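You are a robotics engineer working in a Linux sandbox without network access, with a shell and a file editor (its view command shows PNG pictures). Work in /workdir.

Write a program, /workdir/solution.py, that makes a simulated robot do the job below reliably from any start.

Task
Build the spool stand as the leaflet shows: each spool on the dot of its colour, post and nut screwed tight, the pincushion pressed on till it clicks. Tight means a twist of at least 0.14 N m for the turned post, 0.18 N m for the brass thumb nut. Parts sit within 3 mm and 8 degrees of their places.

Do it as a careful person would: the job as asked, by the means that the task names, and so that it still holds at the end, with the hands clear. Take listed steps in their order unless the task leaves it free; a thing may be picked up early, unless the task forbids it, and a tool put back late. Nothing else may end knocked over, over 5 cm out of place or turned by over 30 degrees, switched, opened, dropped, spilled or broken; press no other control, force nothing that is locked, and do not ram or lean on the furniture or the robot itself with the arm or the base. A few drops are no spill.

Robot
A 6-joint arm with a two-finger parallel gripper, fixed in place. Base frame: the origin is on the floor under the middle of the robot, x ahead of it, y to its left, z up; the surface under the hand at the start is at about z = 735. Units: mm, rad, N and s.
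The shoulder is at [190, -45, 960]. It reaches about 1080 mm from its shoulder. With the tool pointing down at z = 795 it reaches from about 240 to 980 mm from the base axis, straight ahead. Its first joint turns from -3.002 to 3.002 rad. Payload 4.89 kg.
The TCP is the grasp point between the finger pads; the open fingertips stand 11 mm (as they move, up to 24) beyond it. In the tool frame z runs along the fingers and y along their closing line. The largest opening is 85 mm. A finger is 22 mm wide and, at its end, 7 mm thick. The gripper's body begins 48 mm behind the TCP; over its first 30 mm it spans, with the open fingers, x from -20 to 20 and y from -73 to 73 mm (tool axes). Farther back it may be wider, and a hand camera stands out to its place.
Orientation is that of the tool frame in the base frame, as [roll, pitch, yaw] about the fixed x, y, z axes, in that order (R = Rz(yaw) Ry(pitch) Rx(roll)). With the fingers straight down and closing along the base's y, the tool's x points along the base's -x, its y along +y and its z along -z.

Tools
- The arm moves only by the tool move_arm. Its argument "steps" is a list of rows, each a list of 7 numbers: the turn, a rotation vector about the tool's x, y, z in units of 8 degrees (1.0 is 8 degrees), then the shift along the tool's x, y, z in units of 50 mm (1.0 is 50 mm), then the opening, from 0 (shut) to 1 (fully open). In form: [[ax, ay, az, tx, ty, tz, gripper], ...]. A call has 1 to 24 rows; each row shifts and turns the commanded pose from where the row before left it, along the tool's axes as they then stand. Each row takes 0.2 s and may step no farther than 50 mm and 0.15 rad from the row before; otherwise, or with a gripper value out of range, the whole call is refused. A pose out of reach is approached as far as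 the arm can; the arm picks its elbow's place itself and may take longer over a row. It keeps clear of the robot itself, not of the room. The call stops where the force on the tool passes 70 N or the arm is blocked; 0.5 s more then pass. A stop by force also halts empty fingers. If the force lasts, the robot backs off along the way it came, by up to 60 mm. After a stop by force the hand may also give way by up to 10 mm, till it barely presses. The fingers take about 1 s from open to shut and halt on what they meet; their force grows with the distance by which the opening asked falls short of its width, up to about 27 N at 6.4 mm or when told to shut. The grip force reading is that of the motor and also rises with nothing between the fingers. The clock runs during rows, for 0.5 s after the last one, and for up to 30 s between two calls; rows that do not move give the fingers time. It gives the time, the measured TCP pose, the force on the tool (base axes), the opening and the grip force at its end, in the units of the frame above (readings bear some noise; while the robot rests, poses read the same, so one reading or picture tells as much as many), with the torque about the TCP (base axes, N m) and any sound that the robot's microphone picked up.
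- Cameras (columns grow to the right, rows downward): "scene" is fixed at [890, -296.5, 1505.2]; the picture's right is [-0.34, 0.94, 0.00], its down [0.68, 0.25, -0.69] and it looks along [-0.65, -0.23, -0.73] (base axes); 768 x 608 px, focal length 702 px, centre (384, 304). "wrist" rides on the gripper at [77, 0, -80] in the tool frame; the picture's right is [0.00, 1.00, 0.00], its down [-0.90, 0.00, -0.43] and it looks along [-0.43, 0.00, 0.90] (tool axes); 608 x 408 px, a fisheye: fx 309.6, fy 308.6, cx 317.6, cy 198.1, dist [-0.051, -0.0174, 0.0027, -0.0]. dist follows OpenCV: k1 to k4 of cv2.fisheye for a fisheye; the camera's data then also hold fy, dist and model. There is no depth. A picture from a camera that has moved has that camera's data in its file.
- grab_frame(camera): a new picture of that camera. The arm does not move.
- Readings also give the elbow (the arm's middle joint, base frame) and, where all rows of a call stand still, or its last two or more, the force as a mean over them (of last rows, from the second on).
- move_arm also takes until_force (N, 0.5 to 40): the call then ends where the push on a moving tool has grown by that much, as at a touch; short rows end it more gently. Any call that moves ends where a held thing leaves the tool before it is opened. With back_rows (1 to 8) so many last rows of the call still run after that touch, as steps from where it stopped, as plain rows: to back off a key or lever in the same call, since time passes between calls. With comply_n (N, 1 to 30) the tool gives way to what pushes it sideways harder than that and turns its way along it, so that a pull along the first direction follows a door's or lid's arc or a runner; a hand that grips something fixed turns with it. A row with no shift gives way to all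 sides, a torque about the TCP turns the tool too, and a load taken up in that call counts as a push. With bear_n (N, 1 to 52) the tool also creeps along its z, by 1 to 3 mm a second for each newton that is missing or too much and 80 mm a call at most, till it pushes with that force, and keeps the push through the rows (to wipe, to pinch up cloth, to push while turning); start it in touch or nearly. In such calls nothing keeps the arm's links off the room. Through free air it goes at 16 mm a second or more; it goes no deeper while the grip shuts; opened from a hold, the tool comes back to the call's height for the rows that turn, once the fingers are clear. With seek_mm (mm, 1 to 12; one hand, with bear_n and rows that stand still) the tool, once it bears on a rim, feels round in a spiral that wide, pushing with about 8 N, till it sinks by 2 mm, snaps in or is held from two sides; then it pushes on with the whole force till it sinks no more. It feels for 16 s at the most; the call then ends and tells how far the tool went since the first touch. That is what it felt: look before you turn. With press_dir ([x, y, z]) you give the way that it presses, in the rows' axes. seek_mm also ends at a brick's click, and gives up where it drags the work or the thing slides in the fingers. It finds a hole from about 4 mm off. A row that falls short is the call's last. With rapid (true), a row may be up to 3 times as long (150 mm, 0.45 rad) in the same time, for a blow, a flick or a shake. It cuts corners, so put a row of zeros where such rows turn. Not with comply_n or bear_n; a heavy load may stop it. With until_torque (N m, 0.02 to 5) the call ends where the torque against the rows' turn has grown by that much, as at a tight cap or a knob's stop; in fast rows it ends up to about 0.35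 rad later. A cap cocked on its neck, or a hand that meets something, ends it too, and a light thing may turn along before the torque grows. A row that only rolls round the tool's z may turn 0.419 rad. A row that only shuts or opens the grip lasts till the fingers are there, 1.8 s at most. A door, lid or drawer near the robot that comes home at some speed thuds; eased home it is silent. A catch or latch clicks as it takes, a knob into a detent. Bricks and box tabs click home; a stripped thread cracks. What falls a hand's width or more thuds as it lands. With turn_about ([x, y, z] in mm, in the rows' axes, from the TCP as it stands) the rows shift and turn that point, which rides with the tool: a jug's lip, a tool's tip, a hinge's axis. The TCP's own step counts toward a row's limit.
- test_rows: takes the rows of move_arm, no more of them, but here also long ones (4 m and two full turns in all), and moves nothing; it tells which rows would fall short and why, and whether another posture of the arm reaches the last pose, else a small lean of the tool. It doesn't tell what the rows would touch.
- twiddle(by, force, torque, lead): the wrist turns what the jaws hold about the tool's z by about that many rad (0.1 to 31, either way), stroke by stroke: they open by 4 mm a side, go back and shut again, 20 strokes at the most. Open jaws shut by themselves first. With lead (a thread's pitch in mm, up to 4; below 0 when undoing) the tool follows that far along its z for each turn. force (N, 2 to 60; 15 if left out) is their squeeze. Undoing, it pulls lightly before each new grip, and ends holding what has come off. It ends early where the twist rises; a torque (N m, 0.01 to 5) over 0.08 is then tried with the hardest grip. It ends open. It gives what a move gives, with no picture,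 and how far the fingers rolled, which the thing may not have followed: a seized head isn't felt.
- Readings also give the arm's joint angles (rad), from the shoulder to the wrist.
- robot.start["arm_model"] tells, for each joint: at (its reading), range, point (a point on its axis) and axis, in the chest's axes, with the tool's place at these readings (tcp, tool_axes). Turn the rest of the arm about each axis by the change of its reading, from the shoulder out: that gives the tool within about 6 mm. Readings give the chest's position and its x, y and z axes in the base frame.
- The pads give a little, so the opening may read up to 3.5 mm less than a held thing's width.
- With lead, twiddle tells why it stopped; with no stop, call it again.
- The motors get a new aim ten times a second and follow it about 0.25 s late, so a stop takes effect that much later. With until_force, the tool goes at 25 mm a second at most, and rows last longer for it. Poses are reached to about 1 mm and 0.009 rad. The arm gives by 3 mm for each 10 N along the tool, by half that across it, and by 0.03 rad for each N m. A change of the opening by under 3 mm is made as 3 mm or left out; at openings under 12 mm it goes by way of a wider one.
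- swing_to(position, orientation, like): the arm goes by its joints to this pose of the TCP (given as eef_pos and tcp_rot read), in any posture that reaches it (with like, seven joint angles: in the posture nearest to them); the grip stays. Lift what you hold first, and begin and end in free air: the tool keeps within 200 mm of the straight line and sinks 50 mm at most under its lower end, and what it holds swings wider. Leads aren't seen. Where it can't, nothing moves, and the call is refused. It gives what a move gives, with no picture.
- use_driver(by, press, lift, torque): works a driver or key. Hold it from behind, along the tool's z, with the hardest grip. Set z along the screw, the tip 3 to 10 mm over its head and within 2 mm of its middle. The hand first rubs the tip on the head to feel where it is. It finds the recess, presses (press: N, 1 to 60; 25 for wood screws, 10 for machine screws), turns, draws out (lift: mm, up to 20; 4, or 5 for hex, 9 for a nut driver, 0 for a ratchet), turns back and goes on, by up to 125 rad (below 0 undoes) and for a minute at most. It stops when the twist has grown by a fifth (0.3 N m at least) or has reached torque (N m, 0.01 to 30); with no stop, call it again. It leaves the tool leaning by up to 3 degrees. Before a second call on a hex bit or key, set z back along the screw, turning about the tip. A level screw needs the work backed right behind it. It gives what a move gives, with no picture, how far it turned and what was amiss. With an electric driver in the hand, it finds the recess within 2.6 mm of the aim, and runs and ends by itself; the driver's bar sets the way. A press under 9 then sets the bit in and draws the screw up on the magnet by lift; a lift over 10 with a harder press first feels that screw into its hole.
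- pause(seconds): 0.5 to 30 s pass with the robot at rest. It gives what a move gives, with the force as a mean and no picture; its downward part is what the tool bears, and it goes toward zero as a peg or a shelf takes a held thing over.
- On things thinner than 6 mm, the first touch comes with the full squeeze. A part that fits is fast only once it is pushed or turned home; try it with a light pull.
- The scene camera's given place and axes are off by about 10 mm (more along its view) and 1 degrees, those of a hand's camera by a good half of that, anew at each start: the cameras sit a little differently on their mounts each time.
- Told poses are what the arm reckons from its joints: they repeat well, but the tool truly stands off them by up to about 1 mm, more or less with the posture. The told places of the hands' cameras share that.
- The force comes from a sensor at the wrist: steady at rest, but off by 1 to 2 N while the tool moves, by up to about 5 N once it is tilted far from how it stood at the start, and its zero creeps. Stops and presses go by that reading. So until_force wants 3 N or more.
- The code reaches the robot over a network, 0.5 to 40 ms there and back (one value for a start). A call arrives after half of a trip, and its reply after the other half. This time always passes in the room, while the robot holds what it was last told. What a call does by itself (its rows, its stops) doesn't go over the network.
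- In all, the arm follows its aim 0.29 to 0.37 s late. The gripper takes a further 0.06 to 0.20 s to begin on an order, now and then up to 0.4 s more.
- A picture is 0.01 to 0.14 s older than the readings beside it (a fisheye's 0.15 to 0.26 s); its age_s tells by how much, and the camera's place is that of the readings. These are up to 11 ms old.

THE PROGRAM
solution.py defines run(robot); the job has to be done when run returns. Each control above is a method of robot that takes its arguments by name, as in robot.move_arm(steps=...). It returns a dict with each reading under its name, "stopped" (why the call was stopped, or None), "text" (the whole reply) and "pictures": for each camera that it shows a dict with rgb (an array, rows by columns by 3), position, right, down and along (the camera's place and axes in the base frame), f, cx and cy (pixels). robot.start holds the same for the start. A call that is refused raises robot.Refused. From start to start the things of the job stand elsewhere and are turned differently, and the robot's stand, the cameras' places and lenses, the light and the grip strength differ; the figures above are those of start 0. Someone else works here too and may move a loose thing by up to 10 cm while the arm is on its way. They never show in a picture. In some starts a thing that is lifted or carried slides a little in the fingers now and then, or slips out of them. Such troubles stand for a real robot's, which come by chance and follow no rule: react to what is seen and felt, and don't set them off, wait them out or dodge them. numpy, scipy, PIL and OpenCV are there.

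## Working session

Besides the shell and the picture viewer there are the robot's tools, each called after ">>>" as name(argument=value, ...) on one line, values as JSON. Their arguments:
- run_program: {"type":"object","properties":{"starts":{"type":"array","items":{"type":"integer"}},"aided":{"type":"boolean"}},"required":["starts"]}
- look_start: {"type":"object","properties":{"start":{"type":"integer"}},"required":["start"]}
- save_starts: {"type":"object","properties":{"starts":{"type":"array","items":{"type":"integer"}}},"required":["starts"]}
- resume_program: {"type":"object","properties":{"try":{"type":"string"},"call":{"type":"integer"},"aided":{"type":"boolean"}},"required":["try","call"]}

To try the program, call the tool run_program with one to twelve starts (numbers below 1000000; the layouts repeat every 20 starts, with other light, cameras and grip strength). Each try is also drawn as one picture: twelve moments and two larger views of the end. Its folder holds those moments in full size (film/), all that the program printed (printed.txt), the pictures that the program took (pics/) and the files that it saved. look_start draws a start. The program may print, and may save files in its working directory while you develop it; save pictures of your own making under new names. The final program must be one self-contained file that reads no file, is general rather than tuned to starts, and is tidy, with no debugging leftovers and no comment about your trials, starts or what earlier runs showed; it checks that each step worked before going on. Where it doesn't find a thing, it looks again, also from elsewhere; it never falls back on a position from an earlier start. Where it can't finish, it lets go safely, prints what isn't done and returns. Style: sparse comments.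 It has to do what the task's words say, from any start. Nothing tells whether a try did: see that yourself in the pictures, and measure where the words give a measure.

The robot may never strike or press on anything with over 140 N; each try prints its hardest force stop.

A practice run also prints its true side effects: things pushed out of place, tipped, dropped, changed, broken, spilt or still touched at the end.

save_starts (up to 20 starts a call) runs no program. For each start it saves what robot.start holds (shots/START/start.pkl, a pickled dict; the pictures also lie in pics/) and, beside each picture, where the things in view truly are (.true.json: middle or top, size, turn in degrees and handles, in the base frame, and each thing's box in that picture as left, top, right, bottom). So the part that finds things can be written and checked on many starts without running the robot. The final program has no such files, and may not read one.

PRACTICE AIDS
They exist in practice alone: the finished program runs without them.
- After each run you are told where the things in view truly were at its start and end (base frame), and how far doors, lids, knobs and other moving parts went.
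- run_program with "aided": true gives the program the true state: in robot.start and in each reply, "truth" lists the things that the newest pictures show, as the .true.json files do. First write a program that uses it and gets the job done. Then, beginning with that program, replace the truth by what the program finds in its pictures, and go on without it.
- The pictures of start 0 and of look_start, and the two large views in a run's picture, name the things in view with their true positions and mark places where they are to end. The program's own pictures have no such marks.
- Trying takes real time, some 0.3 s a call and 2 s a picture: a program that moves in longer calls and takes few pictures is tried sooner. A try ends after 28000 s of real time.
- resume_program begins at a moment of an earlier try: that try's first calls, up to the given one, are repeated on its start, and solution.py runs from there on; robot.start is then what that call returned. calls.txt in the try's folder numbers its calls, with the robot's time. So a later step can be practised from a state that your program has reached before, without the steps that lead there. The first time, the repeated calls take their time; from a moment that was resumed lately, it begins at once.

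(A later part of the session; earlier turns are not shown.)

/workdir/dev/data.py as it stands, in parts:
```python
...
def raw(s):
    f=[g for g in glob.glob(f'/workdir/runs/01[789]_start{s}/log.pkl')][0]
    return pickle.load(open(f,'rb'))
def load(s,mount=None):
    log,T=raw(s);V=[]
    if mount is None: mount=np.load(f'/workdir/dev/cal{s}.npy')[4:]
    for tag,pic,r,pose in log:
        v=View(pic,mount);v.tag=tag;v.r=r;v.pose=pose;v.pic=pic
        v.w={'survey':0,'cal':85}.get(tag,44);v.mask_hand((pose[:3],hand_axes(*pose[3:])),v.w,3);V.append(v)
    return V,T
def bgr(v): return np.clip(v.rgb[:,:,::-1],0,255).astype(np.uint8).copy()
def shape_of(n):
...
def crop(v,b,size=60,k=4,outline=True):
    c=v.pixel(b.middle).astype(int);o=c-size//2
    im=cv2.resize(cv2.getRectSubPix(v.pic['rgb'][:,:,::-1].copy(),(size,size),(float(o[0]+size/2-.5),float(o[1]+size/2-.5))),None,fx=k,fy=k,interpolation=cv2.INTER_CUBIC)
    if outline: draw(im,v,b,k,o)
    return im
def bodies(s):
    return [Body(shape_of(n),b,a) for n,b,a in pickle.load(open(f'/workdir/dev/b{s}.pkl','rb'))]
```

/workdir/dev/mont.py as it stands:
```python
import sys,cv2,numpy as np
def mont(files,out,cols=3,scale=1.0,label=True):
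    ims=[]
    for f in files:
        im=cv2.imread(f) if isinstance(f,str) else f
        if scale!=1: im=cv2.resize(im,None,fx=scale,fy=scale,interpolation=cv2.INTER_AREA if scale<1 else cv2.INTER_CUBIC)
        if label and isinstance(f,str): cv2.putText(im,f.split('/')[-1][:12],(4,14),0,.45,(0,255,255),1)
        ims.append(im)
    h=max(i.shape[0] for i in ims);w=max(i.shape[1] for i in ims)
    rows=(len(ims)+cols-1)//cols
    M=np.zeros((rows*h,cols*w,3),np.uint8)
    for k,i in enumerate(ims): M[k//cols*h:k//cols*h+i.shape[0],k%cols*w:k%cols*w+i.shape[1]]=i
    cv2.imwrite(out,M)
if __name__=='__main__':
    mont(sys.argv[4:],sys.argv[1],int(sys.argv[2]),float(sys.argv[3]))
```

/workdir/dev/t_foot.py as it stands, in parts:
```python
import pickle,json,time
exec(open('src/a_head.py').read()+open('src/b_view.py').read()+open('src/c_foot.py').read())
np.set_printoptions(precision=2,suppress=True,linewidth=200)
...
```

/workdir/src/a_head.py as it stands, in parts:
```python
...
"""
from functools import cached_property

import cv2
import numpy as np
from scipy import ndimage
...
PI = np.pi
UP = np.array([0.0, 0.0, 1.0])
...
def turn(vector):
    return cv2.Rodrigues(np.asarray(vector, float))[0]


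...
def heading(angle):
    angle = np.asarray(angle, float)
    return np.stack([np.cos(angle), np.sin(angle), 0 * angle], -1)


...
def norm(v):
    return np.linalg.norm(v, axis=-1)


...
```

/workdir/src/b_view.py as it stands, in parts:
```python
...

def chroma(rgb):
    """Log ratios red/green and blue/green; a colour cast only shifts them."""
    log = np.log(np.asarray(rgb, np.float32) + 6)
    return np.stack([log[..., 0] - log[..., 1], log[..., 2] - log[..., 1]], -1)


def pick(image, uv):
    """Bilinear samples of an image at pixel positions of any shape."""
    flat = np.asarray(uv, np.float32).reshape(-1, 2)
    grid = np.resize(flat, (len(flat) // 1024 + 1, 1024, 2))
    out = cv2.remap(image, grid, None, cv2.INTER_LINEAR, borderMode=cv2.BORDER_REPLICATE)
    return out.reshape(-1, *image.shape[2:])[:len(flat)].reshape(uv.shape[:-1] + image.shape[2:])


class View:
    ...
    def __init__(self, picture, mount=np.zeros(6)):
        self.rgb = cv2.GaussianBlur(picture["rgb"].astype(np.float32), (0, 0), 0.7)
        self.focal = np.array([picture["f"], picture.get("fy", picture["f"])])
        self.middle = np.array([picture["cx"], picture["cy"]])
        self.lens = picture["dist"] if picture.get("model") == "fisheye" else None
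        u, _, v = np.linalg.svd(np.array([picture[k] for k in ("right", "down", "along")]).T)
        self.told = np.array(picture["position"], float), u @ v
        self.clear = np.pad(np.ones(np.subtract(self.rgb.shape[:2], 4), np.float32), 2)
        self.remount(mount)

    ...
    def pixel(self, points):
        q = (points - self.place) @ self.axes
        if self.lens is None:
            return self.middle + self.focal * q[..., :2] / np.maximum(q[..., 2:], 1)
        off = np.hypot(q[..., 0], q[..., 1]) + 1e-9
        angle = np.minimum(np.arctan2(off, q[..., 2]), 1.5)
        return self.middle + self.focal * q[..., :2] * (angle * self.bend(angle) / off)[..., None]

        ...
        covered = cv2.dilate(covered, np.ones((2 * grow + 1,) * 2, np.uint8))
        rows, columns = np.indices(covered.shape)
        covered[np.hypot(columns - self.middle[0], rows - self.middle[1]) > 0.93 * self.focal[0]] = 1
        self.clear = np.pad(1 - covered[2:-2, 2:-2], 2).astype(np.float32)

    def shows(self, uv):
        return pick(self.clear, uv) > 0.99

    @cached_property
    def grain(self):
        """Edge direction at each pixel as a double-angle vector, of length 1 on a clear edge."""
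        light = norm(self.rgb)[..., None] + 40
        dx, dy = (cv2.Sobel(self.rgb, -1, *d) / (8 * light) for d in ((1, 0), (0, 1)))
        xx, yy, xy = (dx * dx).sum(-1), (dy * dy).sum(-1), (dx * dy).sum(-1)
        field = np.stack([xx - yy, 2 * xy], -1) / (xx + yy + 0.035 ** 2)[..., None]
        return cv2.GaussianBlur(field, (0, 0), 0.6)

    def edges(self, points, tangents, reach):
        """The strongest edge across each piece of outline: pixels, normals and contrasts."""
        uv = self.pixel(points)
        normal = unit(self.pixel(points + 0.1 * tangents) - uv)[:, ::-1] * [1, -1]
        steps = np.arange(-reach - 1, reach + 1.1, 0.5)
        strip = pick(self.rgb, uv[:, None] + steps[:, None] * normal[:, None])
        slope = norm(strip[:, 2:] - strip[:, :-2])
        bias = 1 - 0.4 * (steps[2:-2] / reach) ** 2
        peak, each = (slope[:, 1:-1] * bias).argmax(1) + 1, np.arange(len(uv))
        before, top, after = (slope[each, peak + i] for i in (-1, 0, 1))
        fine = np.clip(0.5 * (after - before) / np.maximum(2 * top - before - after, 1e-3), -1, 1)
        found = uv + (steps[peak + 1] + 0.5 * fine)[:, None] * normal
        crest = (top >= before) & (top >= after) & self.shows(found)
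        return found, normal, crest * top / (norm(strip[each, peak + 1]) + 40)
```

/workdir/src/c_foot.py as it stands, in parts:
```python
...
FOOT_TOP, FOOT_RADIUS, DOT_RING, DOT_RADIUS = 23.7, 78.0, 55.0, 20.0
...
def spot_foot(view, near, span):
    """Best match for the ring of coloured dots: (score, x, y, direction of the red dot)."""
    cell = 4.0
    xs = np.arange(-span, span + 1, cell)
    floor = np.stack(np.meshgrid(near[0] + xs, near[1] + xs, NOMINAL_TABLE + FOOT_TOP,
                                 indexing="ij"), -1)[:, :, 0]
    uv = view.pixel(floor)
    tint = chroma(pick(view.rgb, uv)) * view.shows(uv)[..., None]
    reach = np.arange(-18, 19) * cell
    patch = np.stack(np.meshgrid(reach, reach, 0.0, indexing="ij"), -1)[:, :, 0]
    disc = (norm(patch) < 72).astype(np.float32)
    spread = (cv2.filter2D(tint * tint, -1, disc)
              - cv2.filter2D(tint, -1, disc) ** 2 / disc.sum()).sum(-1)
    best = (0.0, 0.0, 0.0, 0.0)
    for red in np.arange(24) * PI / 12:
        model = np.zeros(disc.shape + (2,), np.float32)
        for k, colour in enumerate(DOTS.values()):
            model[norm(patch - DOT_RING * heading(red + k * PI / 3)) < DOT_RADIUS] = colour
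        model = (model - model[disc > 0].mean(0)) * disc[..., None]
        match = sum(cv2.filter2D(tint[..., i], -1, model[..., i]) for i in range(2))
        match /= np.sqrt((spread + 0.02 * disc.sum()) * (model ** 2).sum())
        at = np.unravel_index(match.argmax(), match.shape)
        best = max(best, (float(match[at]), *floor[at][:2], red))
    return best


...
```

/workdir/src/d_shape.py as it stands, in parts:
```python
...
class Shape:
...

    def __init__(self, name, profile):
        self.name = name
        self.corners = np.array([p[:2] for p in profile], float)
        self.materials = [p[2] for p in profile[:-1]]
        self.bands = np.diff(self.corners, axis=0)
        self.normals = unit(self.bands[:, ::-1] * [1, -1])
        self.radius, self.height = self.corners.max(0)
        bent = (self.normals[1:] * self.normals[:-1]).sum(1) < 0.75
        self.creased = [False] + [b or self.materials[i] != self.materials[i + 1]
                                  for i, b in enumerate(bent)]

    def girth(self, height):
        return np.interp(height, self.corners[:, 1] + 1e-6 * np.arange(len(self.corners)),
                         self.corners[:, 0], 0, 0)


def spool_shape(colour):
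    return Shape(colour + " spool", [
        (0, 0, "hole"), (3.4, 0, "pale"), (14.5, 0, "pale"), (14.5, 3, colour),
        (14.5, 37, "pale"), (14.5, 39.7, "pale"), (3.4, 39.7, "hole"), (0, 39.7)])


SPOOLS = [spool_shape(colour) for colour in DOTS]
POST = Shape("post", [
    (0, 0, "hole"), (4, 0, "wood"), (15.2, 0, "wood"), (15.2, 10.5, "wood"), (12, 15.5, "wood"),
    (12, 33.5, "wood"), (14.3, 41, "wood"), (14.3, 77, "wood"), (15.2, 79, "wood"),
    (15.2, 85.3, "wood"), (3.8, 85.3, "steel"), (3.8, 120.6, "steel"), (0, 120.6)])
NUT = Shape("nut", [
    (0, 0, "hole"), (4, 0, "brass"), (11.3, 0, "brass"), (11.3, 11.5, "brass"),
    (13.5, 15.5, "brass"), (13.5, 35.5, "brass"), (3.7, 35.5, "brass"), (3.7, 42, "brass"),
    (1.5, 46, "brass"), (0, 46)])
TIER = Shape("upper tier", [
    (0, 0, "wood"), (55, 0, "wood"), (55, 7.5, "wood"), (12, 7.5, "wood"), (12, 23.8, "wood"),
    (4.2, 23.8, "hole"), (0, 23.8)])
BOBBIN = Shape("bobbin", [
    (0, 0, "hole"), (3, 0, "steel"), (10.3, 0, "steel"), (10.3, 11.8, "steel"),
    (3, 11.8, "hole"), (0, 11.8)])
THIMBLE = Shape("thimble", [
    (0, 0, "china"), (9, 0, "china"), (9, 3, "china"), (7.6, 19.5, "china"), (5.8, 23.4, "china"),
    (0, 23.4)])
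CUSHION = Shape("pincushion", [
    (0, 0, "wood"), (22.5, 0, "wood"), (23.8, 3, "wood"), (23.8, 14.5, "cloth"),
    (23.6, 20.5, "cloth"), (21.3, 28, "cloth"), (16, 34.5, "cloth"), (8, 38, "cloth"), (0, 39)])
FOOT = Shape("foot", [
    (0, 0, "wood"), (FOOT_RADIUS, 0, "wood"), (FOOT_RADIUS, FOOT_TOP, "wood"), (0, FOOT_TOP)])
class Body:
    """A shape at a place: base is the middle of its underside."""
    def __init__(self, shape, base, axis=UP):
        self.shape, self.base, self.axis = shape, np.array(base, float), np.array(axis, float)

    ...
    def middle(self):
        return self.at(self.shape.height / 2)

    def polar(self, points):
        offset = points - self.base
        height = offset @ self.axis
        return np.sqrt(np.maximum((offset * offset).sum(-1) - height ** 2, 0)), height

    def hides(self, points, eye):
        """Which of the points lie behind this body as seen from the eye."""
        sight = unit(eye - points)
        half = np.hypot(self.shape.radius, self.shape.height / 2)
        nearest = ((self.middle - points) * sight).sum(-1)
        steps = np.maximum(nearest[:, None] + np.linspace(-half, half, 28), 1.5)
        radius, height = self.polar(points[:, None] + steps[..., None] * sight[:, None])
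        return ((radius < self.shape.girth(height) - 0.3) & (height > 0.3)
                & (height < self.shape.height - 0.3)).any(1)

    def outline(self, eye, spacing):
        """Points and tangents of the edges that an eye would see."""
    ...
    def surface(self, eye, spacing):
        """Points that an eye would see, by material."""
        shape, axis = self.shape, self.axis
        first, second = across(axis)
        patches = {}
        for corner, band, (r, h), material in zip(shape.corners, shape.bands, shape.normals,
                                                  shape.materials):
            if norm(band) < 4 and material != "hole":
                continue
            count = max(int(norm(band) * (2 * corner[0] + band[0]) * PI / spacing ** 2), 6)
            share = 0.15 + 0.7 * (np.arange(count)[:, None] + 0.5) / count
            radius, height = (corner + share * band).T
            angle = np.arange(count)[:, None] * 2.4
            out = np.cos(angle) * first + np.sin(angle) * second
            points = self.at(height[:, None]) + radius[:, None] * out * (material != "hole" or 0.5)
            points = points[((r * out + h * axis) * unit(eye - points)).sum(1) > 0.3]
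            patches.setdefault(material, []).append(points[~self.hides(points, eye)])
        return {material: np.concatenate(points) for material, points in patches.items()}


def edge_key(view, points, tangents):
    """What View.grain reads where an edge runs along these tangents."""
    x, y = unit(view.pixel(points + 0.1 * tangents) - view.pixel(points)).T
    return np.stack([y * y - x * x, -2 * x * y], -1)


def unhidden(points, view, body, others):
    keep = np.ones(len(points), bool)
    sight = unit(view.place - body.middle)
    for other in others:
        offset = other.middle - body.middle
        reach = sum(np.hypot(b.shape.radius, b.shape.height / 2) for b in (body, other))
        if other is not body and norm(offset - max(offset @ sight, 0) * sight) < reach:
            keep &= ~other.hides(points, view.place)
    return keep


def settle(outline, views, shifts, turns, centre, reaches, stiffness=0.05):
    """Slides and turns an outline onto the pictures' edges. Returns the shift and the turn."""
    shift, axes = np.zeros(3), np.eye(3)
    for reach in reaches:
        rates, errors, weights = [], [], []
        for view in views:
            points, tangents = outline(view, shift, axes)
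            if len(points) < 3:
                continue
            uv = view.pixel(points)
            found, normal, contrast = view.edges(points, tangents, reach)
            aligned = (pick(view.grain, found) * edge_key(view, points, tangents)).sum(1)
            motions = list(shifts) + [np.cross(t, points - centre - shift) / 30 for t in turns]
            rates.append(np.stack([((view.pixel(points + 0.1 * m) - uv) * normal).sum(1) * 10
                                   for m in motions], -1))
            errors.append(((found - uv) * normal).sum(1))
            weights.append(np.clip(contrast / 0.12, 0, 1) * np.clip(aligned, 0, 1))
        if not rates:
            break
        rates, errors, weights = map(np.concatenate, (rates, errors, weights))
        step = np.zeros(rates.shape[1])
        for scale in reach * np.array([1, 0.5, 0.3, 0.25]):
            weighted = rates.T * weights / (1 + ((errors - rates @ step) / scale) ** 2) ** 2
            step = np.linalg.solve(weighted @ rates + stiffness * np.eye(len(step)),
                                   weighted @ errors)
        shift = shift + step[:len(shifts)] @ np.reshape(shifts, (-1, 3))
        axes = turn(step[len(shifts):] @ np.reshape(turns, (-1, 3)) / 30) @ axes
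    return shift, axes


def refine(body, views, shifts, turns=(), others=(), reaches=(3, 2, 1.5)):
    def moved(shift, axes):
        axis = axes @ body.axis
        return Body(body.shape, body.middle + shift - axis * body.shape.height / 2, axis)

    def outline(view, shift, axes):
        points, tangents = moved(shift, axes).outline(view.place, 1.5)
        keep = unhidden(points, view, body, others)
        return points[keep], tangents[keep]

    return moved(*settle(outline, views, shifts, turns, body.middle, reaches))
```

View /workdir/dev/a.png

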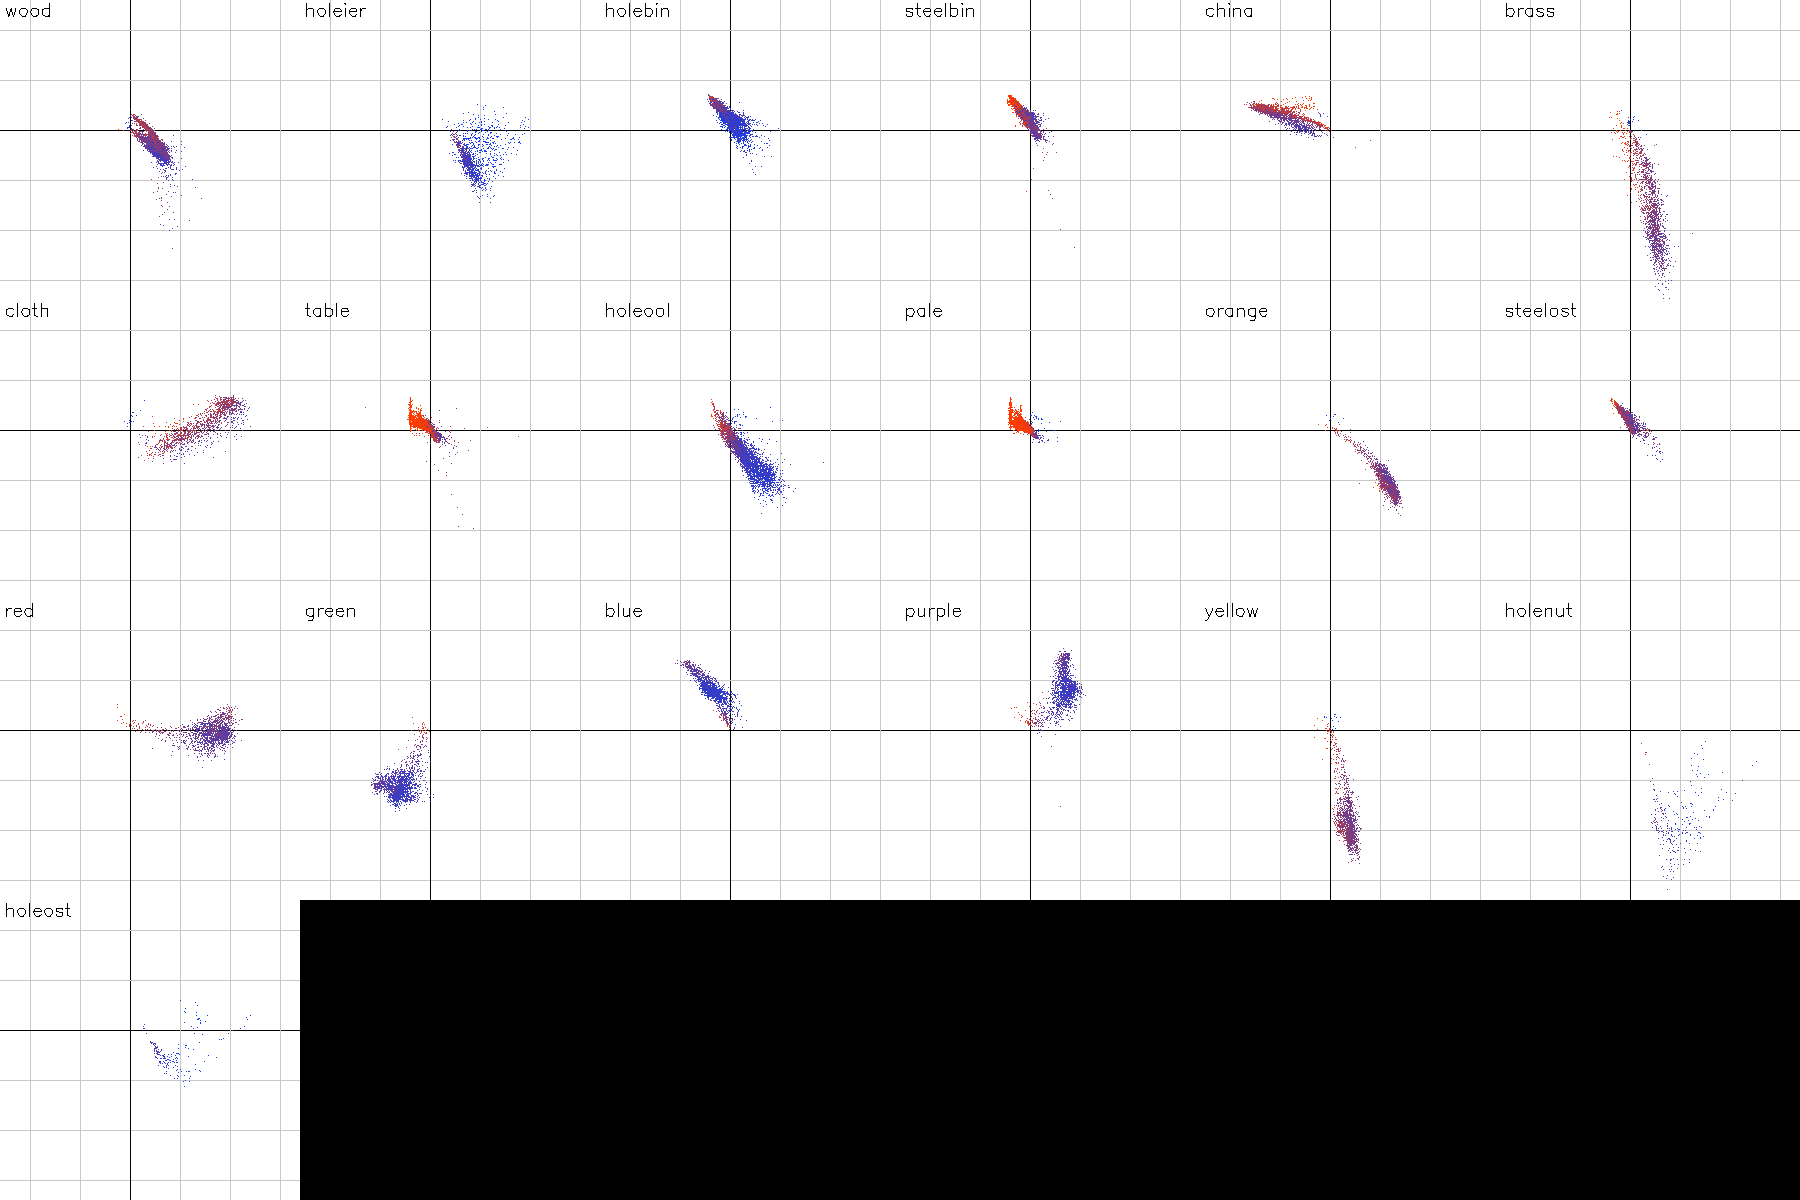

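```bash
cd /workdir; python - <<'E'
s=open('src/b_view.py').read()
a=s.index('    @cached_property');b=s.index('    def edges(self')
s=s[:a]+'''    def balance(self, table):
        """Takes the table's tint as neutral and stresses colour, which shadows leave alone."""
        self.tint = chroma(self.raw) - np.float32(table)
        even = self.raw * np.exp(-np.float32([table[0], 0, table[1]]))
        grey = even.mean(-1, keepdims=True)
        self.rgb = grey + 2.2 * (even - grey)
        self.maps = {}

    def grain(self, blur=0):
        """Edge direction at each pixel as a double-angle vector, of length 1 on a clear edge."""
        if blur not in self.maps:
            light = norm(self.rgb)[..., None] + 40
            dx, dy = (cv2.Sobel(self.rgb, -1, *d) / (8 * light) for d in ((1, 0), (0, 1)))
            xx, yy, xy = (dx * dx).sum(-1), (dy * dy).sum(-1), (dx * dy).sum(-1)
            field = np.stack([xx - yy, 2 * xy], -1) / (xx + yy + 0.04 ** 2)[..., None]
            self.maps[blur] = cv2.GaussianBlur(field, (0, 0), 0.6 + blur)
        return self.maps[blur]

    def likeness(self, material):
        """How much each pixel looks like the material, from 0 to 1."""
        if material not in self.maps:
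            if material == "hole":
                light = self.raw.max(-1) + 10
                disc = cv2.getStructuringElement(cv2.MORPH_ELLIPSE, (31, 31))
                like = np.clip(2.2 - 2.4 * light / cv2.morphologyEx(light, cv2.MORPH_CLOSE, disc), 0, 1)
            else:
                first, last, spread = MATERIALS[material]
                line, offset = np.subtract(last, first), self.tint - first
                offset -= np.clip(offset @ line / (line @ line), 0, 1)[..., None] * line
                like = np.exp(-0.5 * (offset * offset).sum(-1) / spread ** 2)
            self.maps[material] = like.astype(np.float32)
        return self.maps[material]

'''+s[b:]
s=s.replace('''        self.rgb = cv2.GaussianBlur(picture["rgb"].astype(np.float32), (0, 0), 0.7)
''','''        self.rgb = self.raw = cv2.GaussianBlur(picture["rgb"].astype(np.float32), (0, 0), 0.7)
''')
s=s.replace('''def chroma(rgb):''','''# Each material's tint lies near a line, given relative to the table's tint: ends and spread.
MATERIALS = {
    "red": ((0.65, -0.08), (1.0, 0.05), 0.16), "orange": ((0.5, -0.42), (0.66, -0.72), 0.11),
    "yellow": ((0.15, -0.65), (0.22, -1.25), 0.14), "green": ((-0.2, -0.5), (-0.45, -0.65), 0.18),
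    "blue": ((-0.12, 0.36), (-0.45, 0.68), 0.13), "purple": ((0.33, 0.27), (0.36, 0.72), 0.14),
    "wood": ((0.2, -0.04), (0.36, -0.28), 0.08), "brass": ((0.14, -0.45), (0.3, -1.4), 0.15),
    "china": ((-0.38, 0.12), (-0.75, 0.22), 0.12), "cloth": ((0.5, -0.12), (1.05, 0.28), 0.17),
    "steel": ((-0.03, 0.14), (-0.2, 0.33), 0.09), "pale": ((0.03, -0.03), (-0.16, 0.16), 0.09)}


def chroma(rgb):''')
open('src/b_view.py','w').write(s)
s=open('src/a_head.py').read()
s=s.replace("from functools import cached_property\n\nimport cv2\n","import copy\n\nimport cv2\n")
open('src/a_head.py','w').write(s)
s=open('src/d_shape.py').read()
s=s.replace("view.grain,","view.grain(),")
s=s.replace('''    def polar(self''','''    def moved(self, shift=0.0, axes=np.eye(3)):
        """This body shifted, and turned about its middle."""
        axis = axes @ self.axis
        return Body(self.shape, self.middle + shift - axis * self.shape.height / 2, axis)

    def polar(self''')
a=s.index('    def moved(shift, axes):');b=s.index('    def outline(view, shift, axes)')
s=s[:a]+s[b:]
s=s.replace("points, tangents = moved(shift, axes)","points, tangents = body.moved(shift, axes)").replace("return moved(*settle","return body.moved(*settle")
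s=s.replace('''    def girth(self''','''    def girth(self''')
s=s.replace('''        self.radius, self.height = self.corners.max(0)
''','''        self.radius, self.height = self.corners.max(0)
        self.size = np.hypot(self.radius, self.height / 2)
        self.main = self.materials[np.argmax(norm(self.bands) * self.corners[1:, 0])]
''')
s=s.replace('''        half = np.hypot(self.shape.radius, self.shape.height / 2)
''','').replace("np.linspace(-half, half, 28)","np.linspace(-1, 1, 28) * self.shape.size")
s=s.replace('''        reach = sum(np.hypot(b.shape.radius, b.shape.height / 2) for b in (body, other))
''','''        reach = body.shape.size + other.shape.size
''')
open('src/d_shape.py','w').write(s)
s=open('src/c_foot.py').read()
s=s.replace("pick(view.rgb, uv)","pick(view.raw, uv)")
s+='''
def table_tint(views, foot):
    rings = np.concatenate([r * heading(np.arange(60) * PI / 30) for r in (100, 120, 140, 160)])
    samples = []
    for view in views:
        uv = view.pixel(foot[:3] - FOOT_TOP * UP + rings)
        samples.append(pick(view.raw, uv[view.shows(uv)]))
    samples = np.concatenate(samples)
    light = samples.max(1)
    usable = (light > np.percentile(light, 5)) & (light <= max(245, np.percentile(light, 15)))
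    return np.median(chroma(samples[usable]), 0)

'''
open('src/c_foot.py','w').write(s)
E
cat > src/e_find.py <<'E'

# ---------------------------------------------------------------- finding parts

FLAT = np.eye(3)[:2]


def agreement(body, views, shifts, others=(), blur=0.0):
    """How well the pictures bear out the body at each shift, by edges and by colours: 0 to 1."""
    sums = {}

    def add(key, values, shown):
        total, count = sums.get(key, (0, 0))
        sums[key] = total + (values * shown).sum(1), count + shown.sum(1)

    spacing = max(body.shape.size / 7, 2.5)
    for view in views:
        scale = view.focal[0] / norm(view.place - body.middle)
        points, tangents = body.outline(view.place, spacing)
        keep = unhidden(points, view, body, others)
        uv = view.pixel(points[keep] + shifts[:, None])
        grain = pick(view.grain(min(int(blur * scale), 4)), uv)
        add("edge", (grain * edge_key(view, points[keep], tangents[keep])).sum(-1), view.shows(uv))
        for material, points in body.surface(view.place, 1.6 * spacing).items():
            uv = view.pixel(points[unhidden(points, view, body, others)] + shifts[:, None])
            add(material, pick(view.likeness(material), uv), view.shows(uv))
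    total, count = sums.pop("edge")
    score = np.clip(total / (count + 10), 0.01, 1)
    for material, (total, count) in sums.items():
        like = (total + 1) / (count + 2)
        score = score * np.minimum(like / 0.6, 1) ** (0.3 if material == "steel" else 0.7)
    return score


def lattice(directions, span, step):
    ticks = np.arange(-round(span / step), round(span / step) + 1) * step
    return np.stack(np.meshgrid(*[ticks] * len(directions)), -1).reshape(-1, len(directions)) @ directions


def locate(body, views, span, shifts=FLAT, spin=None, angle=0.0, others=()):
    """The best fit near the body, within span along the shifts and angle about spin: (score, body)."""
    step = max(span / 7, 1.0)
    while True:
        tried = []
        swing = 1.3 * step / body.shape.size
        for turned in lattice(np.eye(1), angle, swing)[:, 0] if angle else [0.0]:
            trial = body.moved(axes=turn(spin * turned)) if angle else body
            offsets = lattice(shifts, span, step)
            scores = agreement(trial, views, offsets, others, 0.4 * step)
            tried.append((scores.max(), trial.moved(offsets[scores.argmax()])))
        body = max(tried, key=lambda t: t[0])[1]
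        if step < 1.6:
            break
        span, angle, step = 1.3 * step, angle and swing, step / 2.2
    body = refine(body, views, shifts, [spin] if angle else [], others)
    return agreement(body, views, np.zeros((1, 3)), others)[0], body


def best_views(views, point, count):
    good = [v for v in views if v.shows(v.pixel(point + lattice(FLAT, 8, 8))).all()]
    return sorted(good, key=lambda v: norm(v.place - point))[:count]


def leads(views, material, height, size, centre, span, count):
    """Places where the pictures agree on a patch of the material of about this size."""
    cell = min(size / 1.5, 4.0)
    side = 2 * round(span / cell) + 1
    places = (np.array([*centre[:2], height]) + lattice(FLAT, span, cell)).reshape(side, side, 3)
    total, weight = 0, 0.3
    for view in views:
        uv = view.pixel(places)
        share = view.shows(uv) * ((view.place[2] - height) / norm(places - view.place)) ** 3
        total, weight = total + share * pick(view.likeness(material), uv), weight + share
    mean = total / weight
    blob = (ndimage.gaussian_filter(mean, 0.6 * size / cell)
            - ndimage.gaussian_filter(mean, 1.5 * size / cell))
    peaks = (blob == ndimage.maximum_filter(blob, int(2 * size / cell) + 5)) & (blob > 0.015)
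    return places[peaks][np.argsort(-blob[peaks])][:count]


def resting(shape, place, level, direction=None):
    """The shape standing at a place, or lying there with its top toward the direction."""
    if direction is None:
        return Body(shape, [*place[:2], level])
    axis = heading(direction)
    return Body(shape, [*place[:2], level + shape.radius] - axis * shape.height / 2, axis)


def search(shape, lying, views, level, centre, span, others=(), count=4):
    """All fits of the shape on a level surface, best first."""
    if shape is BOBBIN and not lying:
        places = leads(views, "hole", level + shape.height, 3, centre, span, 8 * count)
        slack = 5
    else:
        height = shape.radius if lying else shape.height * (0.3 if shape is TIER else 0.5)
        places = leads(views, shape.main, level + height, shape.radius, centre, span, count)
        slack = 10 + 0.45 * shape.size
    fits = []
    for place in places:
        seen = best_views(views, place, 4)
        if seen and not any(o.contains(place) for o in others):
            start = resting(shape, place, level, 0.0 if lying else None)
            fits.append(locate(start, seen, slack, FLAT, UP, PI * lying, others))
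    return sorted(fits, key=lambda fit: -fit[0])

E
python - <<'E'
s=open('/workdir/src/d_shape.py').read()
s=s.replace('''    def hides(self''','''    def distance(self, points):
        """From points to the body's surface, below zero inside it."""
        radius, height = self.polar(points)
        q = np.stack([radius, height], -1)[..., None, :] - self.shape.corners[:-1]
        bands = self.shape.bands
        share = np.clip((q * bands).sum(-1) / (bands * bands).sum(-1), 0, 1)
        gap = norm(q - share[..., None] * bands).min(-1)
        return np.where(radius < self.shape.girth(height), -gap, gap)

    def contains(self, point):
        return self.distance(point) < 0

    def hides(self''')
s=s.replace("self.main = self.materials[np.argmax(norm(self.bands) * self.corners[1:, 0])]","self.main = main")
s=s.replace("def __init__(self, name, profile):","def __init__(self, name, main, profile):")
for a,b in (('" spool", [','" spool", colour, ['),('"post", [','"post", "wood", ['),('"nut", [','"nut", "brass", ['),('"upper tier", [','"upper tier", "wood", ['),('"bobbin", [','"bobbin", "steel", ['),('"thimble", [','"thimble", "china", ['),('"pincushion", [','"pincushion", "cloth", ['),('"foot", [','"foot", "wood", [')): s=s.replace(a,b)
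open('/workdir/src/d_shape.py','w').write(s)
s=open('/workdir/src/b_view.py').read()
s=s.replace('''    grid = np.resize(flat,''','''    grid = np.resize(flat,''')
open('/workdir/src/b_view.py','w').write(s)
s=open('/workdir/dev/data.py').read()
s=s.replace("    return V,T\n","""    if os.path.exists(f'/workdir/dev/cal{s}.npy'):
        tt=table_tint([v for v in V if v.tag=='cal'],np.load(f'/workdir/dev/cal{s}.npy')[:4])
        for v in V: v.balance(tt)
    return V,T
""").replace("v.rgb[:,:,::-1]","v.raw[:,:,::-1]")
open('/workdir/dev/data.py','w').write(s)
E
cat > dev/t_search.py <<'E'
from data import *
for s in map(int,sys.argv[1:]):
    V,T=load(s);B=bodies(s);foot=np.load(f'dev/cal{s}.npy')[:4];z=foot[2]-23.7;W=[v for v in V if v.tag in('survey','cal')];t=time.time();o=[]
    F=Body(FOOT,[*foot[:2],z])
    for sh in [POST,NUT,TIER,CUSHION,THIMBLE,BOBBIN]+SPOOLS:
        fits=search(sh,sh in(POST,NUT),W,z,foot,420,[F])
        tb=[b for b in B if b.shape is sh]
        def err(b): return min(norm(b.middle-t.middle)+20*norm(b.axis-t.axis) for t in tb)
        good=[max([(f[0],err(f[1])) for f in fits if norm(f[1].middle-t.middle)<6],default=(0,99)) for t in tb]
        bad=max([f[0] for f in fits if min(norm(f[1].middle-t.middle) for t in tb)>=6],default=0)
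        o.append(f"{sh.name[:3]} {min(g[0] for g in good):.2f}/{bad:.2f}"+(f"!{max(g[1] for g in good):.0f}" if max(g[1] for g in good)>3 else ''))
    print(s,*o,round(time.time()-t),flush=True)
E
(python dev/t_search.py 0 1 2 3 4 5 6 7 8 9 > /tmp/o1 2>&1 & python dev/t_search.py 10 11 12 13 14 15 16 17 18 19 > /tmp/o2 2>&1; wait); cat /tmp/o1 /tmp/o2
```

```text
0 pos 0.49/0.00!4 nut 0.39/0.23 upp 0.51/0.04 pin 0.66/0.13!4 thi 0.48/0.12 bob 0.22/0.11!3 red 0.65/0.13 ora 0.61/0.05 yel 0.50/0.09 gre 0.62/0.03 blu 0.53/0.05 pur 0.51/0.03 9
1 pos 0.53/0.00!4 nut 0.53/0.17!3 upp 0.60/0.12!3 pin 0.63/0.13!4 thi 0.43/0.04!4 bob 0.49/0.18 red 0.46/0.15 ora 0.57/0.04 yel 0.59/0.09 gre 0.61/0.01 blu 0.61/0.02!3 pur 0.62/0.11!4 10
2 pos 0.56/0.00 nut 0.46/0.23 upp 0.70/0.07 pin 0.75/0.12 thi 0.75/0.19 bob 0.00/0.23!99 red 0.61/0.04 ora 0.67/0.06 yel 0.60/0.10 gre 0.57/0.01 blu 0.66/0.06 pur 0.65/0.02 9
3 pos 0.55/0.00 nut 0.00/0.37!99 upp 0.67/0.09 pin 0.72/0.15 thi 0.65/0.10 bob 0.68/0.13 red 0.55/0.14 ora 0.61/0.01 yel 0.56/0.13 gre 0.60/0.01 blu 0.62/0.07 pur 0.60/0.04 9
4 pos 0.46/0.00 nut 0.72/0.19 upp 0.68/0.09 pin 0.73/0.19 thi 0.64/0.09 bob 0.66/0.21 red 0.72/0.11 ora 0.64/0.01 yel 0.66/0.10 gre 0.66/0.01 blu 0.62/0.04 pur 0.63/0.03 8
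5 pos 0.61/0.00 nut 0.51/0.22 upp 0.70/0.07 pin 0.73/0.19!3 thi 0.68/0.17 bob 0.58/0.16 red 0.55/0.07 ora 0.65/0.01 yel 0.60/0.14 gre 0.63/0.04 blu 0.63/0.10 pur 0.60/0.04 9
6 pos 0.70/0.00 nut 0.46/0.13 upp 0.71/0.09 pin 0.75/0.20 thi 0.64/0.11 bob 0.45/0.23 red 0.61/0.07 ora 0.60/0.03 yel 0.63/0.14 gre 0.56/0.01 blu 0.60/0.04 pur 0.46/0.02 8
7 pos 0.55/0.00 nut 0.48/0.27 upp 0.70/0.06 pin 0.73/0.27 thi 0.64/0.15 bob 0.00/0.17!99 red 0.51/0.03 ora 0.63/0.03 yel 0.17/0.03 gre 0.39/0.00 blu 0.00/0.05!99 pur 0.53/0.04 7
8 pos 0.55/0.00 nut 0.67/0.21 upp 0.66/0.12 pin 0.73/0.19 thi 0.66/0.15 bob 0.58/0.20 red 0.64/0.08 ora 0.64/0.01 yel 0.62/0.11 gre 0.58/0.02 blu 0.55/0.01 pur 0.48/0.02 8
9 pos 0.56/0.00 nut 0.51/0.13 upp 0.67/0.11 pin 0.46/0.09 thi 0.62/0.16 bob 0.00/0.13!99 red 0.56/0.05 ora 0.58/0.02 yel 0.51/0.08 gre 0.59/0.02 blu 0.50/0.01 pur 0.56/0.04 8
10 pos 0.67/0.00 nut 0.00/0.47!99 upp 0.67/0.12 pin 0.73/0.25 thi 0.61/0.17 bob 0.38/0.22 red 0.54/0.19 ora 0.59/0.06 yel 0.63/0.13 gre 0.56/0.04 blu 0.55/0.05 pur 0.56/0.02 10
11 pos 0.36/0.00!4 nut 0.43/0.17 upp 0.64/0.09 pin 0.74/0.14 thi 0.57/0.10 bob 0.00/0.26!99 red 0.54/0.08 ora 0.54/0.02 yel 0.63/0.12 gre 0.59/0.01 blu 0.49/0.12 pur 0.51/0.02 9
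12 pos 0.55/0.43 nut 0.48/0.25 upp 0.67/0.08 pin 0.80/0.16 thi 0.69/0.22 bob 0.48/0.24 red 0.51/0.05 ora 0.62/0.08 yel 0.53/0.06 gre 0.52/0.01 blu 0.57/0.04 pur 0.65/0.04 9
13 pos 0.60/0.00!5 nut 0.26/0.13 upp 0.63/0.07 pin 0.76/0.09!3 thi 0.65/0.11 bob 0.00/0.24!99 red 0.68/0.05 ora 0.44/0.02 yel 0.57/0.19 gre 0.48/0.02 blu 0.44/0.02!3 pur 0.39/0.03!5 8
14 pos 0.53/0.36 nut 0.00/0.33!99 upp 0.63/0.09 pin 0.74/0.13 thi 0.70/0.11 bob 0.54/0.18!4 red 0.65/0.06 ora 0.67/0.03 yel 0.63/0.14 gre 0.50/0.02 blu 0.53/0.04 pur 0.51/0.04 9
15 pos 0.54/0.00 nut 0.71/0.18 upp 0.72/0.12 pin 0.77/0.13 thi 0.72/0.04 bob 0.62/0.16 red 0.55/0.15 ora 0.57/0.02 yel 0.63/0.17 gre 0.64/0.03 blu 0.57/0.04 pur 0.54/0.07 8
16 pos 0.66/0.30 nut 0.64/0.27!4 upp 0.65/0.06 pin 0.67/0.08 thi 0.49/0.13!4 bob 0.50/0.11!3 red 0.70/0.04 ora 0.58/0.00 yel 0.60/0.15 gre 0.68/0.02 blu 0.56/0.01 pur 0.45/0.04 9
17 pos 0.62/0.00 nut 0.65/0.12 upp 0.70/0.09 pin 0.75/0.10 thi 0.70/0.10 bob 0.00/0.19!99 red 0.58/0.13 ora 0.54/0.05 yel 0.57/0.15 gre 0.65/0.04 blu 0.62/0.03 pur 0.59/0.06 9
18 pos 0.62/0.32 nut 0.46/0.25 upp 0.69/0.07 pin 0.80/0.10 thi 0.64/0.16 bob 0.00/0.22!99 red 0.59/0.07 ora 0.59/0.06 yel 0.69/0.14 gre 0.55/0.01 blu 0.58/0.06 pur 0.55/0.03 8
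19 pos 0.58/0.29 nut 0.59/0.16 upp 0.70/0.07 pin 0.71/0.15 thi 0.64/0.14 bob 0.63/0.21 red 0.69/0.09 ora 0.64/0.01 yel 0.56/0.13 gre 0.55/0.02 blu 0.56/0.09 pur 0.54/0.05 9
```

```bash
cd /workdir; cat > dev/t_miss.py <<'E'
from data import *
ims=[]
for s,sh in ((3,NUT),(10,NUT),(14,NUT),(13,NUT),(2,BOBBIN),(7,BOBBIN),(9,BOBBIN),(11,BOBBIN),(17,BOBBIN),(18,BOBBIN),(7,SPOOLS[4])):
    V,T=load(s);B=bodies(s);foot=np.load(f'dev/cal{s}.npy')[:4];z=foot[2]-23.7;W=[v for v in V if v.tag in('survey','cal')]
    F=Body(FOOT,[*foot[:2],z]);fits=search(sh,sh is NUT,W,z,foot,420,[F])
    for t in [b for b in B if b.shape is sh]:
        f=min(fits,key=lambda f:norm(f[1].middle-t.middle))
        if norm(f[1].middle-t.middle)<6 and sh is not NUT: continue
        bv=best_views(W,t.middle,4)
        print(s,sh.name,t.middle-foot[:3],len(bv),f[0],f[1].middle-t.middle,f[1].axis@t.axis,locate(t,bv,3)[0] if bv else None)
        for v in (bv+[W[0]]*2)[:2]: ims.append(crop(v,f[1] if sh is NUT else t,60,3))
mont(ims,'dev/a.png',8)
E
python dev/t_miss.py
```

```text
3 nut [-288.19  169.94   -9.7 ] 4 0.37333282199313683 [-5.77  4.4  -0.5 ] -0.997117646723328 0.3746237173570623
10 nut [-172.12  144.32   -9.7 ] 4 0.47221171647532106 [-6.89  5.63 -0.5 ] -0.9998037391904742 0.4805786108443193
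14 nut [-349.01   90.19   -9.7 ] 4 0.333806314050388 [-8.32 -6.25 -0.5 ] -0.9993010872901573 0.3550364650428753
13 nut [-370.56   74.84   -9.7 ] 4 0.257271013746519 [ 0.21  2.08 -0.5 ] 0.9999671312728008 0.3255855795379772
2 bobbin [ 93.25 122.5  -17.8 ] 4 0.6822855594271362 [-8.47 44.28  0.  ] 1.0 0.7021376467876209
7 bobbin [ 114.62 -141.35  -17.8 ] 4 0.15538858104434383 [51.83 46.36  0.  ] 1.0 0.4121535143762939
9 bobbin [-142.31  158.23  -17.8 ] 4 0.043609586856377974 [-28.27 -69.77   0.  ] 1.0 0.6958659542167618
11 bobbin [ 193.75 -158.33  -17.8 ] 4 0.1942871917722166 [-11.15   8.07   0.  ] 1.0 0.4004062286447222
17 bobbin [ 69.59 144.02 -17.8 ] 4 0.6146793773335234 [57.8  37.91  0.  ] 1.0 0.6978842470463988
17 bobbin [-111.41   51.02  -17.8 ] 4 0.015085101273376318 [-86.85 -56.92   0.  ] 1.0 0.7322029653012864
18 bobbin [-151.22   95.05  -17.8 ] 4 0.04150600074899845 [-28.07 -84.48   0.  ] 1.0 0.735900202704548
7 blue spool [225.62 144.65  -3.85] 4 0.05211845242925022 [-649.06  167.58    0.  ] 1.0 0.5031621857930642
```

```bash
cd /workdir; python - <<'E'
s=open('src/b_view.py').read()
a=s.index('    def likeness');b=s.index('    def edges(self')
s=s[:a]+'''    def likeness(self, material, scale):
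        """How much each pixel looks like the material, from 0 to 1, at scale pixels a mm."""
        key = 4 * int(3 * scale) + 3 if material == "hole" else material.split()[0]
        if key not in self.maps:
            if material == "hole":
                light = self.raw.max(-1) + 10
                disc = cv2.getStructuringElement(cv2.MORPH_ELLIPSE, (key, key))
                like = 2.6 - 2.8 * light / cv2.morphologyEx(light, cv2.MORPH_CLOSE, disc)
            else:
                first, last, spread = MATERIALS[key]
                line, offset = np.subtract(last, first), self.tint - first
                offset -= np.clip(offset @ line / (line @ line), 0, 1)[..., None] * line
                like = np.exp(-0.5 * (offset * offset).sum(-1) / spread ** 2)
            self.maps[key] = np.clip(like, 0, 1).astype(np.float32)
        return self.maps[key]

'''+s[b:]
s=s.replace("if blur not in self.maps:","if (\"grain\", blur) not in self.maps:").replace("self.maps[blur]","self.maps[\"grain\", blur]")
s=s.replace("key = 4 * int(3 * scale) + 3","key = 4 * int(3 * scale) + 5")
open('src/b_view.py','w').write(s)
s=open('src/d_shape.py').read()
s=s.replace('''(3.7, 35.5, "brass"), (3.7, 42, "brass"),
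    (1.5, 46, "brass"), (0, 46)])''','''(3.7, 35.5, "brass pin"),
    (3.7, 42, "brass pin"), (1.5, 46, "brass pin"), (0, 46)])''')
s=s.replace("count = max(int(norm(band) * (2 * corner[0] + band[0]) * PI / spacing ** 2), 6)","count = max(int(norm(band) * (2 * corner[0] + band[0]) * PI / spacing ** 2), 10)")
open('src/d_shape.py','w').write(s)
s=open('src/e_find.py').read()
s=s.replace("pick(view.likeness(material), uv), view.shows(uv))","pick(view.likeness(material, scale), uv), view.shows(uv))")
s=s.replace('''        total, weight = total + share * pick(view.likeness(material), uv), weight + share
''','''        like = view.likeness(material, view.focal[0] / (view.place[2] - height))
        total, weight = total + share * pick(like, uv), weight + share
''')
a=s.index('def search')
s=s[:a]+'''def search(shape, lying, views, level, centre, span, others=(), count=8):
    """All fits of the shape on a level surface, best first."""
    height = shape.radius if lying else shape.height * (0.3 if shape is TIER else 0.5)
    count *= 3 if shape is BOBBIN else 1
    places = [(place, 10 + 0.45 * shape.size) for place in
              leads(views, shape.main, level + height, shape.radius, centre, span, count)]
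    if "hole" in shape.materials[-1] and not lying:
        places += [(place, 5) for place in
                   leads(views, "hole", level + shape.height, 3, centre, span, 3 * count)]
    fits = []
    for place, slack in places:
        seen = best_views(views, place, 4)
        if seen and all(body.distance(place) > 0 for body in [*others, *(f[1] for f in fits if f[0] > 0.4)]):
            start = resting(shape, place, level, 0.0 if lying else None)
            fits.append(locate(start, seen, slack, FLAT, UP, PI * lying, others))
    return sorted(fits, key=lambda fit: -fit[0])

'''
open('src/e_find.py','w').write(s)
s=open('src/d_shape.py').read()
a=s.index('    def contains');b=s.index('    def hides')
open('src/d_shape.py','w').write(s[:a]+s[b:])
E
sed -i 's/max(g\[1\] for g in good)>3/max(g[1] for g in good)>5/' dev/t_search.py
(python dev/t_search.py 0 1 2 3 4 5 6 7 8 9 > /tmp/o1 2>&1 & python dev/t_search.py 10 11 12 13 14 15 16 17 18 19 > /tmp/o2 2>&1; wait); cat /tmp/o1 /tmp/o2
```

```text
0 pos 0.48/0.04 nut 0.38/0.13 upp 0.51/0.11 pin 0.66/0.13 thi 0.48/0.11 bob 0.23/0.23 red 0.65/0.08 ora 0.61/0.08 yel 0.50/0.07 gre 0.62/0.08 blu 0.53/0.06 pur 0.51/0.05 24
1 pos 0.53/0.05 nut 0.43/0.12 upp 0.60/0.09 pin 0.63/0.19 thi 0.43/0.03 bob 0.49/0.20 red 0.46/0.13 ora 0.57/0.05 yel 0.59/0.06 gre 0.61/0.07 blu 0.61/0.10 pur 0.62/0.06 24
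2 pos 0.56/0.06 nut 0.46/0.16 upp 0.70/0.09 pin 0.75/0.13 thi 0.76/0.19 bob 0.52/0.23 red 0.61/0.08 ora 0.67/0.05 yel 0.60/0.06 gre 0.57/0.08 blu 0.66/0.06 pur 0.65/0.05 26
3 pos 0.55/0.08 nut 0.00/0.36!99 upp 0.67/0.09 pin 0.72/0.20 thi 0.65/0.12 bob 0.68/0.22 red 0.55/0.12 ora 0.61/0.04 yel 0.56/0.07 gre 0.60/0.07 blu 0.62/0.07 pur 0.60/0.06 25
4 pos 0.46/0.06 nut 0.72/0.13 upp 0.68/0.13 pin 0.73/0.19 thi 0.64/0.11 bob 0.66/0.13 red 0.72/0.07 ora 0.64/0.07 yel 0.66/0.08 gre 0.66/0.07 blu 0.62/0.05 pur 0.63/0.05 24
5 pos 0.59/0.11 nut 0.43/0.15 upp 0.70/0.11 pin 0.73/0.20 thi 0.68/0.17 bob 0.52/0.23 red 0.55/0.10 ora 0.65/0.04 yel 0.60/0.10 gre 0.63/0.08 blu 0.63/0.10 pur 0.60/0.07 24
6 pos 0.65/0.17 nut 0.46/0.09 upp 0.71/0.10 pin 0.75/0.20 thi 0.64/0.11 bob 0.45/0.22 red 0.61/0.07 ora 0.60/0.10 yel 0.63/0.12 gre 0.56/0.08 blu 0.60/0.07 pur 0.46/0.05 26
7 pos 0.55/0.17 nut 0.48/0.21 upp 0.70/0.10 pin 0.73/0.27 thi 0.64/0.15 bob 0.40/0.23 red 0.51/0.11 ora 0.63/0.04 yel 0.18/0.06 gre 0.39/0.04 blu 0.50/0.06 pur 0.53/0.06 23
8 pos 0.56/0.12 nut 0.67/0.21 upp 0.66/0.09 pin 0.73/0.20 thi 0.66/0.20 bob 0.58/0.15 red 0.64/0.09 ora 0.64/0.07 yel 0.62/0.22 gre 0.58/0.05 blu 0.55/0.04 pur 0.48/0.07 26
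9 pos 0.56/0.08 nut 0.51/0.10 upp 0.67/0.10 pin 0.46/0.09 thi 0.62/0.16 bob 0.60/0.20 red 0.56/0.08 ora 0.58/0.04 yel 0.51/0.06 gre 0.59/0.07 blu 0.50/0.06 pur 0.56/0.05 24
10 pos 0.67/0.07 nut 0.48/0.17 upp 0.67/0.10 pin 0.73/0.26 thi 0.61/0.16 bob 0.42/0.21 red 0.54/0.12 ora 0.59/0.06 yel 0.63/0.11 gre 0.56/0.10 blu 0.55/0.09 pur 0.56/0.07 25
11 pos 0.27/0.15 nut 0.43/0.13 upp 0.64/0.10 pin 0.74/0.14 thi 0.57/0.15 bob 0.41/0.25 red 0.54/0.07 ora 0.54/0.05 yel 0.63/0.14 gre 0.59/0.07 blu 0.49/0.12 pur 0.51/0.08 26
12 pos 0.55/0.17 nut 0.48/0.18 upp 0.67/0.11 pin 0.80/0.16 thi 0.69/0.25 bob 0.48/0.19 red 0.51/0.09 ora 0.62/0.08 yel 0.53/0.06 gre 0.52/0.07 blu 0.57/0.08 pur 0.65/0.05 23
13 pos 0.56/0.10 nut 0.26/0.13 upp 0.63/0.10 pin 0.76/0.16 thi 0.65/0.14 bob 0.47/0.22 red 0.68/0.07 ora 0.44/0.04 yel 0.57/0.08 gre 0.48/0.08 blu 0.44/0.06 pur 0.42/0.04!5 25
14 pos 0.53/0.14 nut 0.35/0.12 upp 0.63/0.06 pin 0.74/0.22 thi 0.70/0.13 bob 0.54/0.18 red 0.65/0.11 ora 0.67/0.04 yel 0.63/0.08 gre 0.50/0.06 blu 0.53/0.05 pur 0.51/0.05 23
15 pos 0.54/0.09 nut 0.66/0.15 upp 0.72/0.12 pin 0.77/0.19 thi 0.72/0.15 bob 0.62/0.24 red 0.55/0.11 ora 0.57/0.04 yel 0.63/0.14 gre 0.64/0.08 blu 0.57/0.05 pur 0.54/0.05 26
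16 pos 0.66/0.30 nut 0.64/0.15 upp 0.65/0.08 pin 0.67/0.21 thi 0.49/0.12 bob 0.50/0.24 red 0.70/0.06 ora 0.58/0.04 yel 0.60/0.08 gre 0.68/0.08 blu 0.56/0.08 pur 0.45/0.05 27
17 pos 0.62/0.07 nut 0.65/0.09 upp 0.70/0.12 pin 0.75/0.10 thi 0.70/0.12 bob 0.61/0.15 red 0.58/0.09 ora 0.54/0.08 yel 0.57/0.13 gre 0.65/0.09 blu 0.62/0.09 pur 0.59/0.05 24
18 pos 0.62/0.10 nut 0.46/0.21 upp 0.69/0.09 pin 0.80/0.19 thi 0.64/0.16 bob 0.53/0.19 red 0.59/0.10 ora 0.59/0.06 yel 0.69/0.08 gre 0.55/0.13 blu 0.58/0.05 pur 0.55/0.06 26
19 pos 0.58/0.00 nut 0.55/0.12 upp 0.70/0.14 pin 0.71/0.16 thi 0.64/0.14 bob 0.63/0.22 red 0.69/0.08 ora 0.64/0.03 yel 0.56/0.11 gre 0.55/0.08 blu 0.56/0.09 pur 0.54/0.05 23
```

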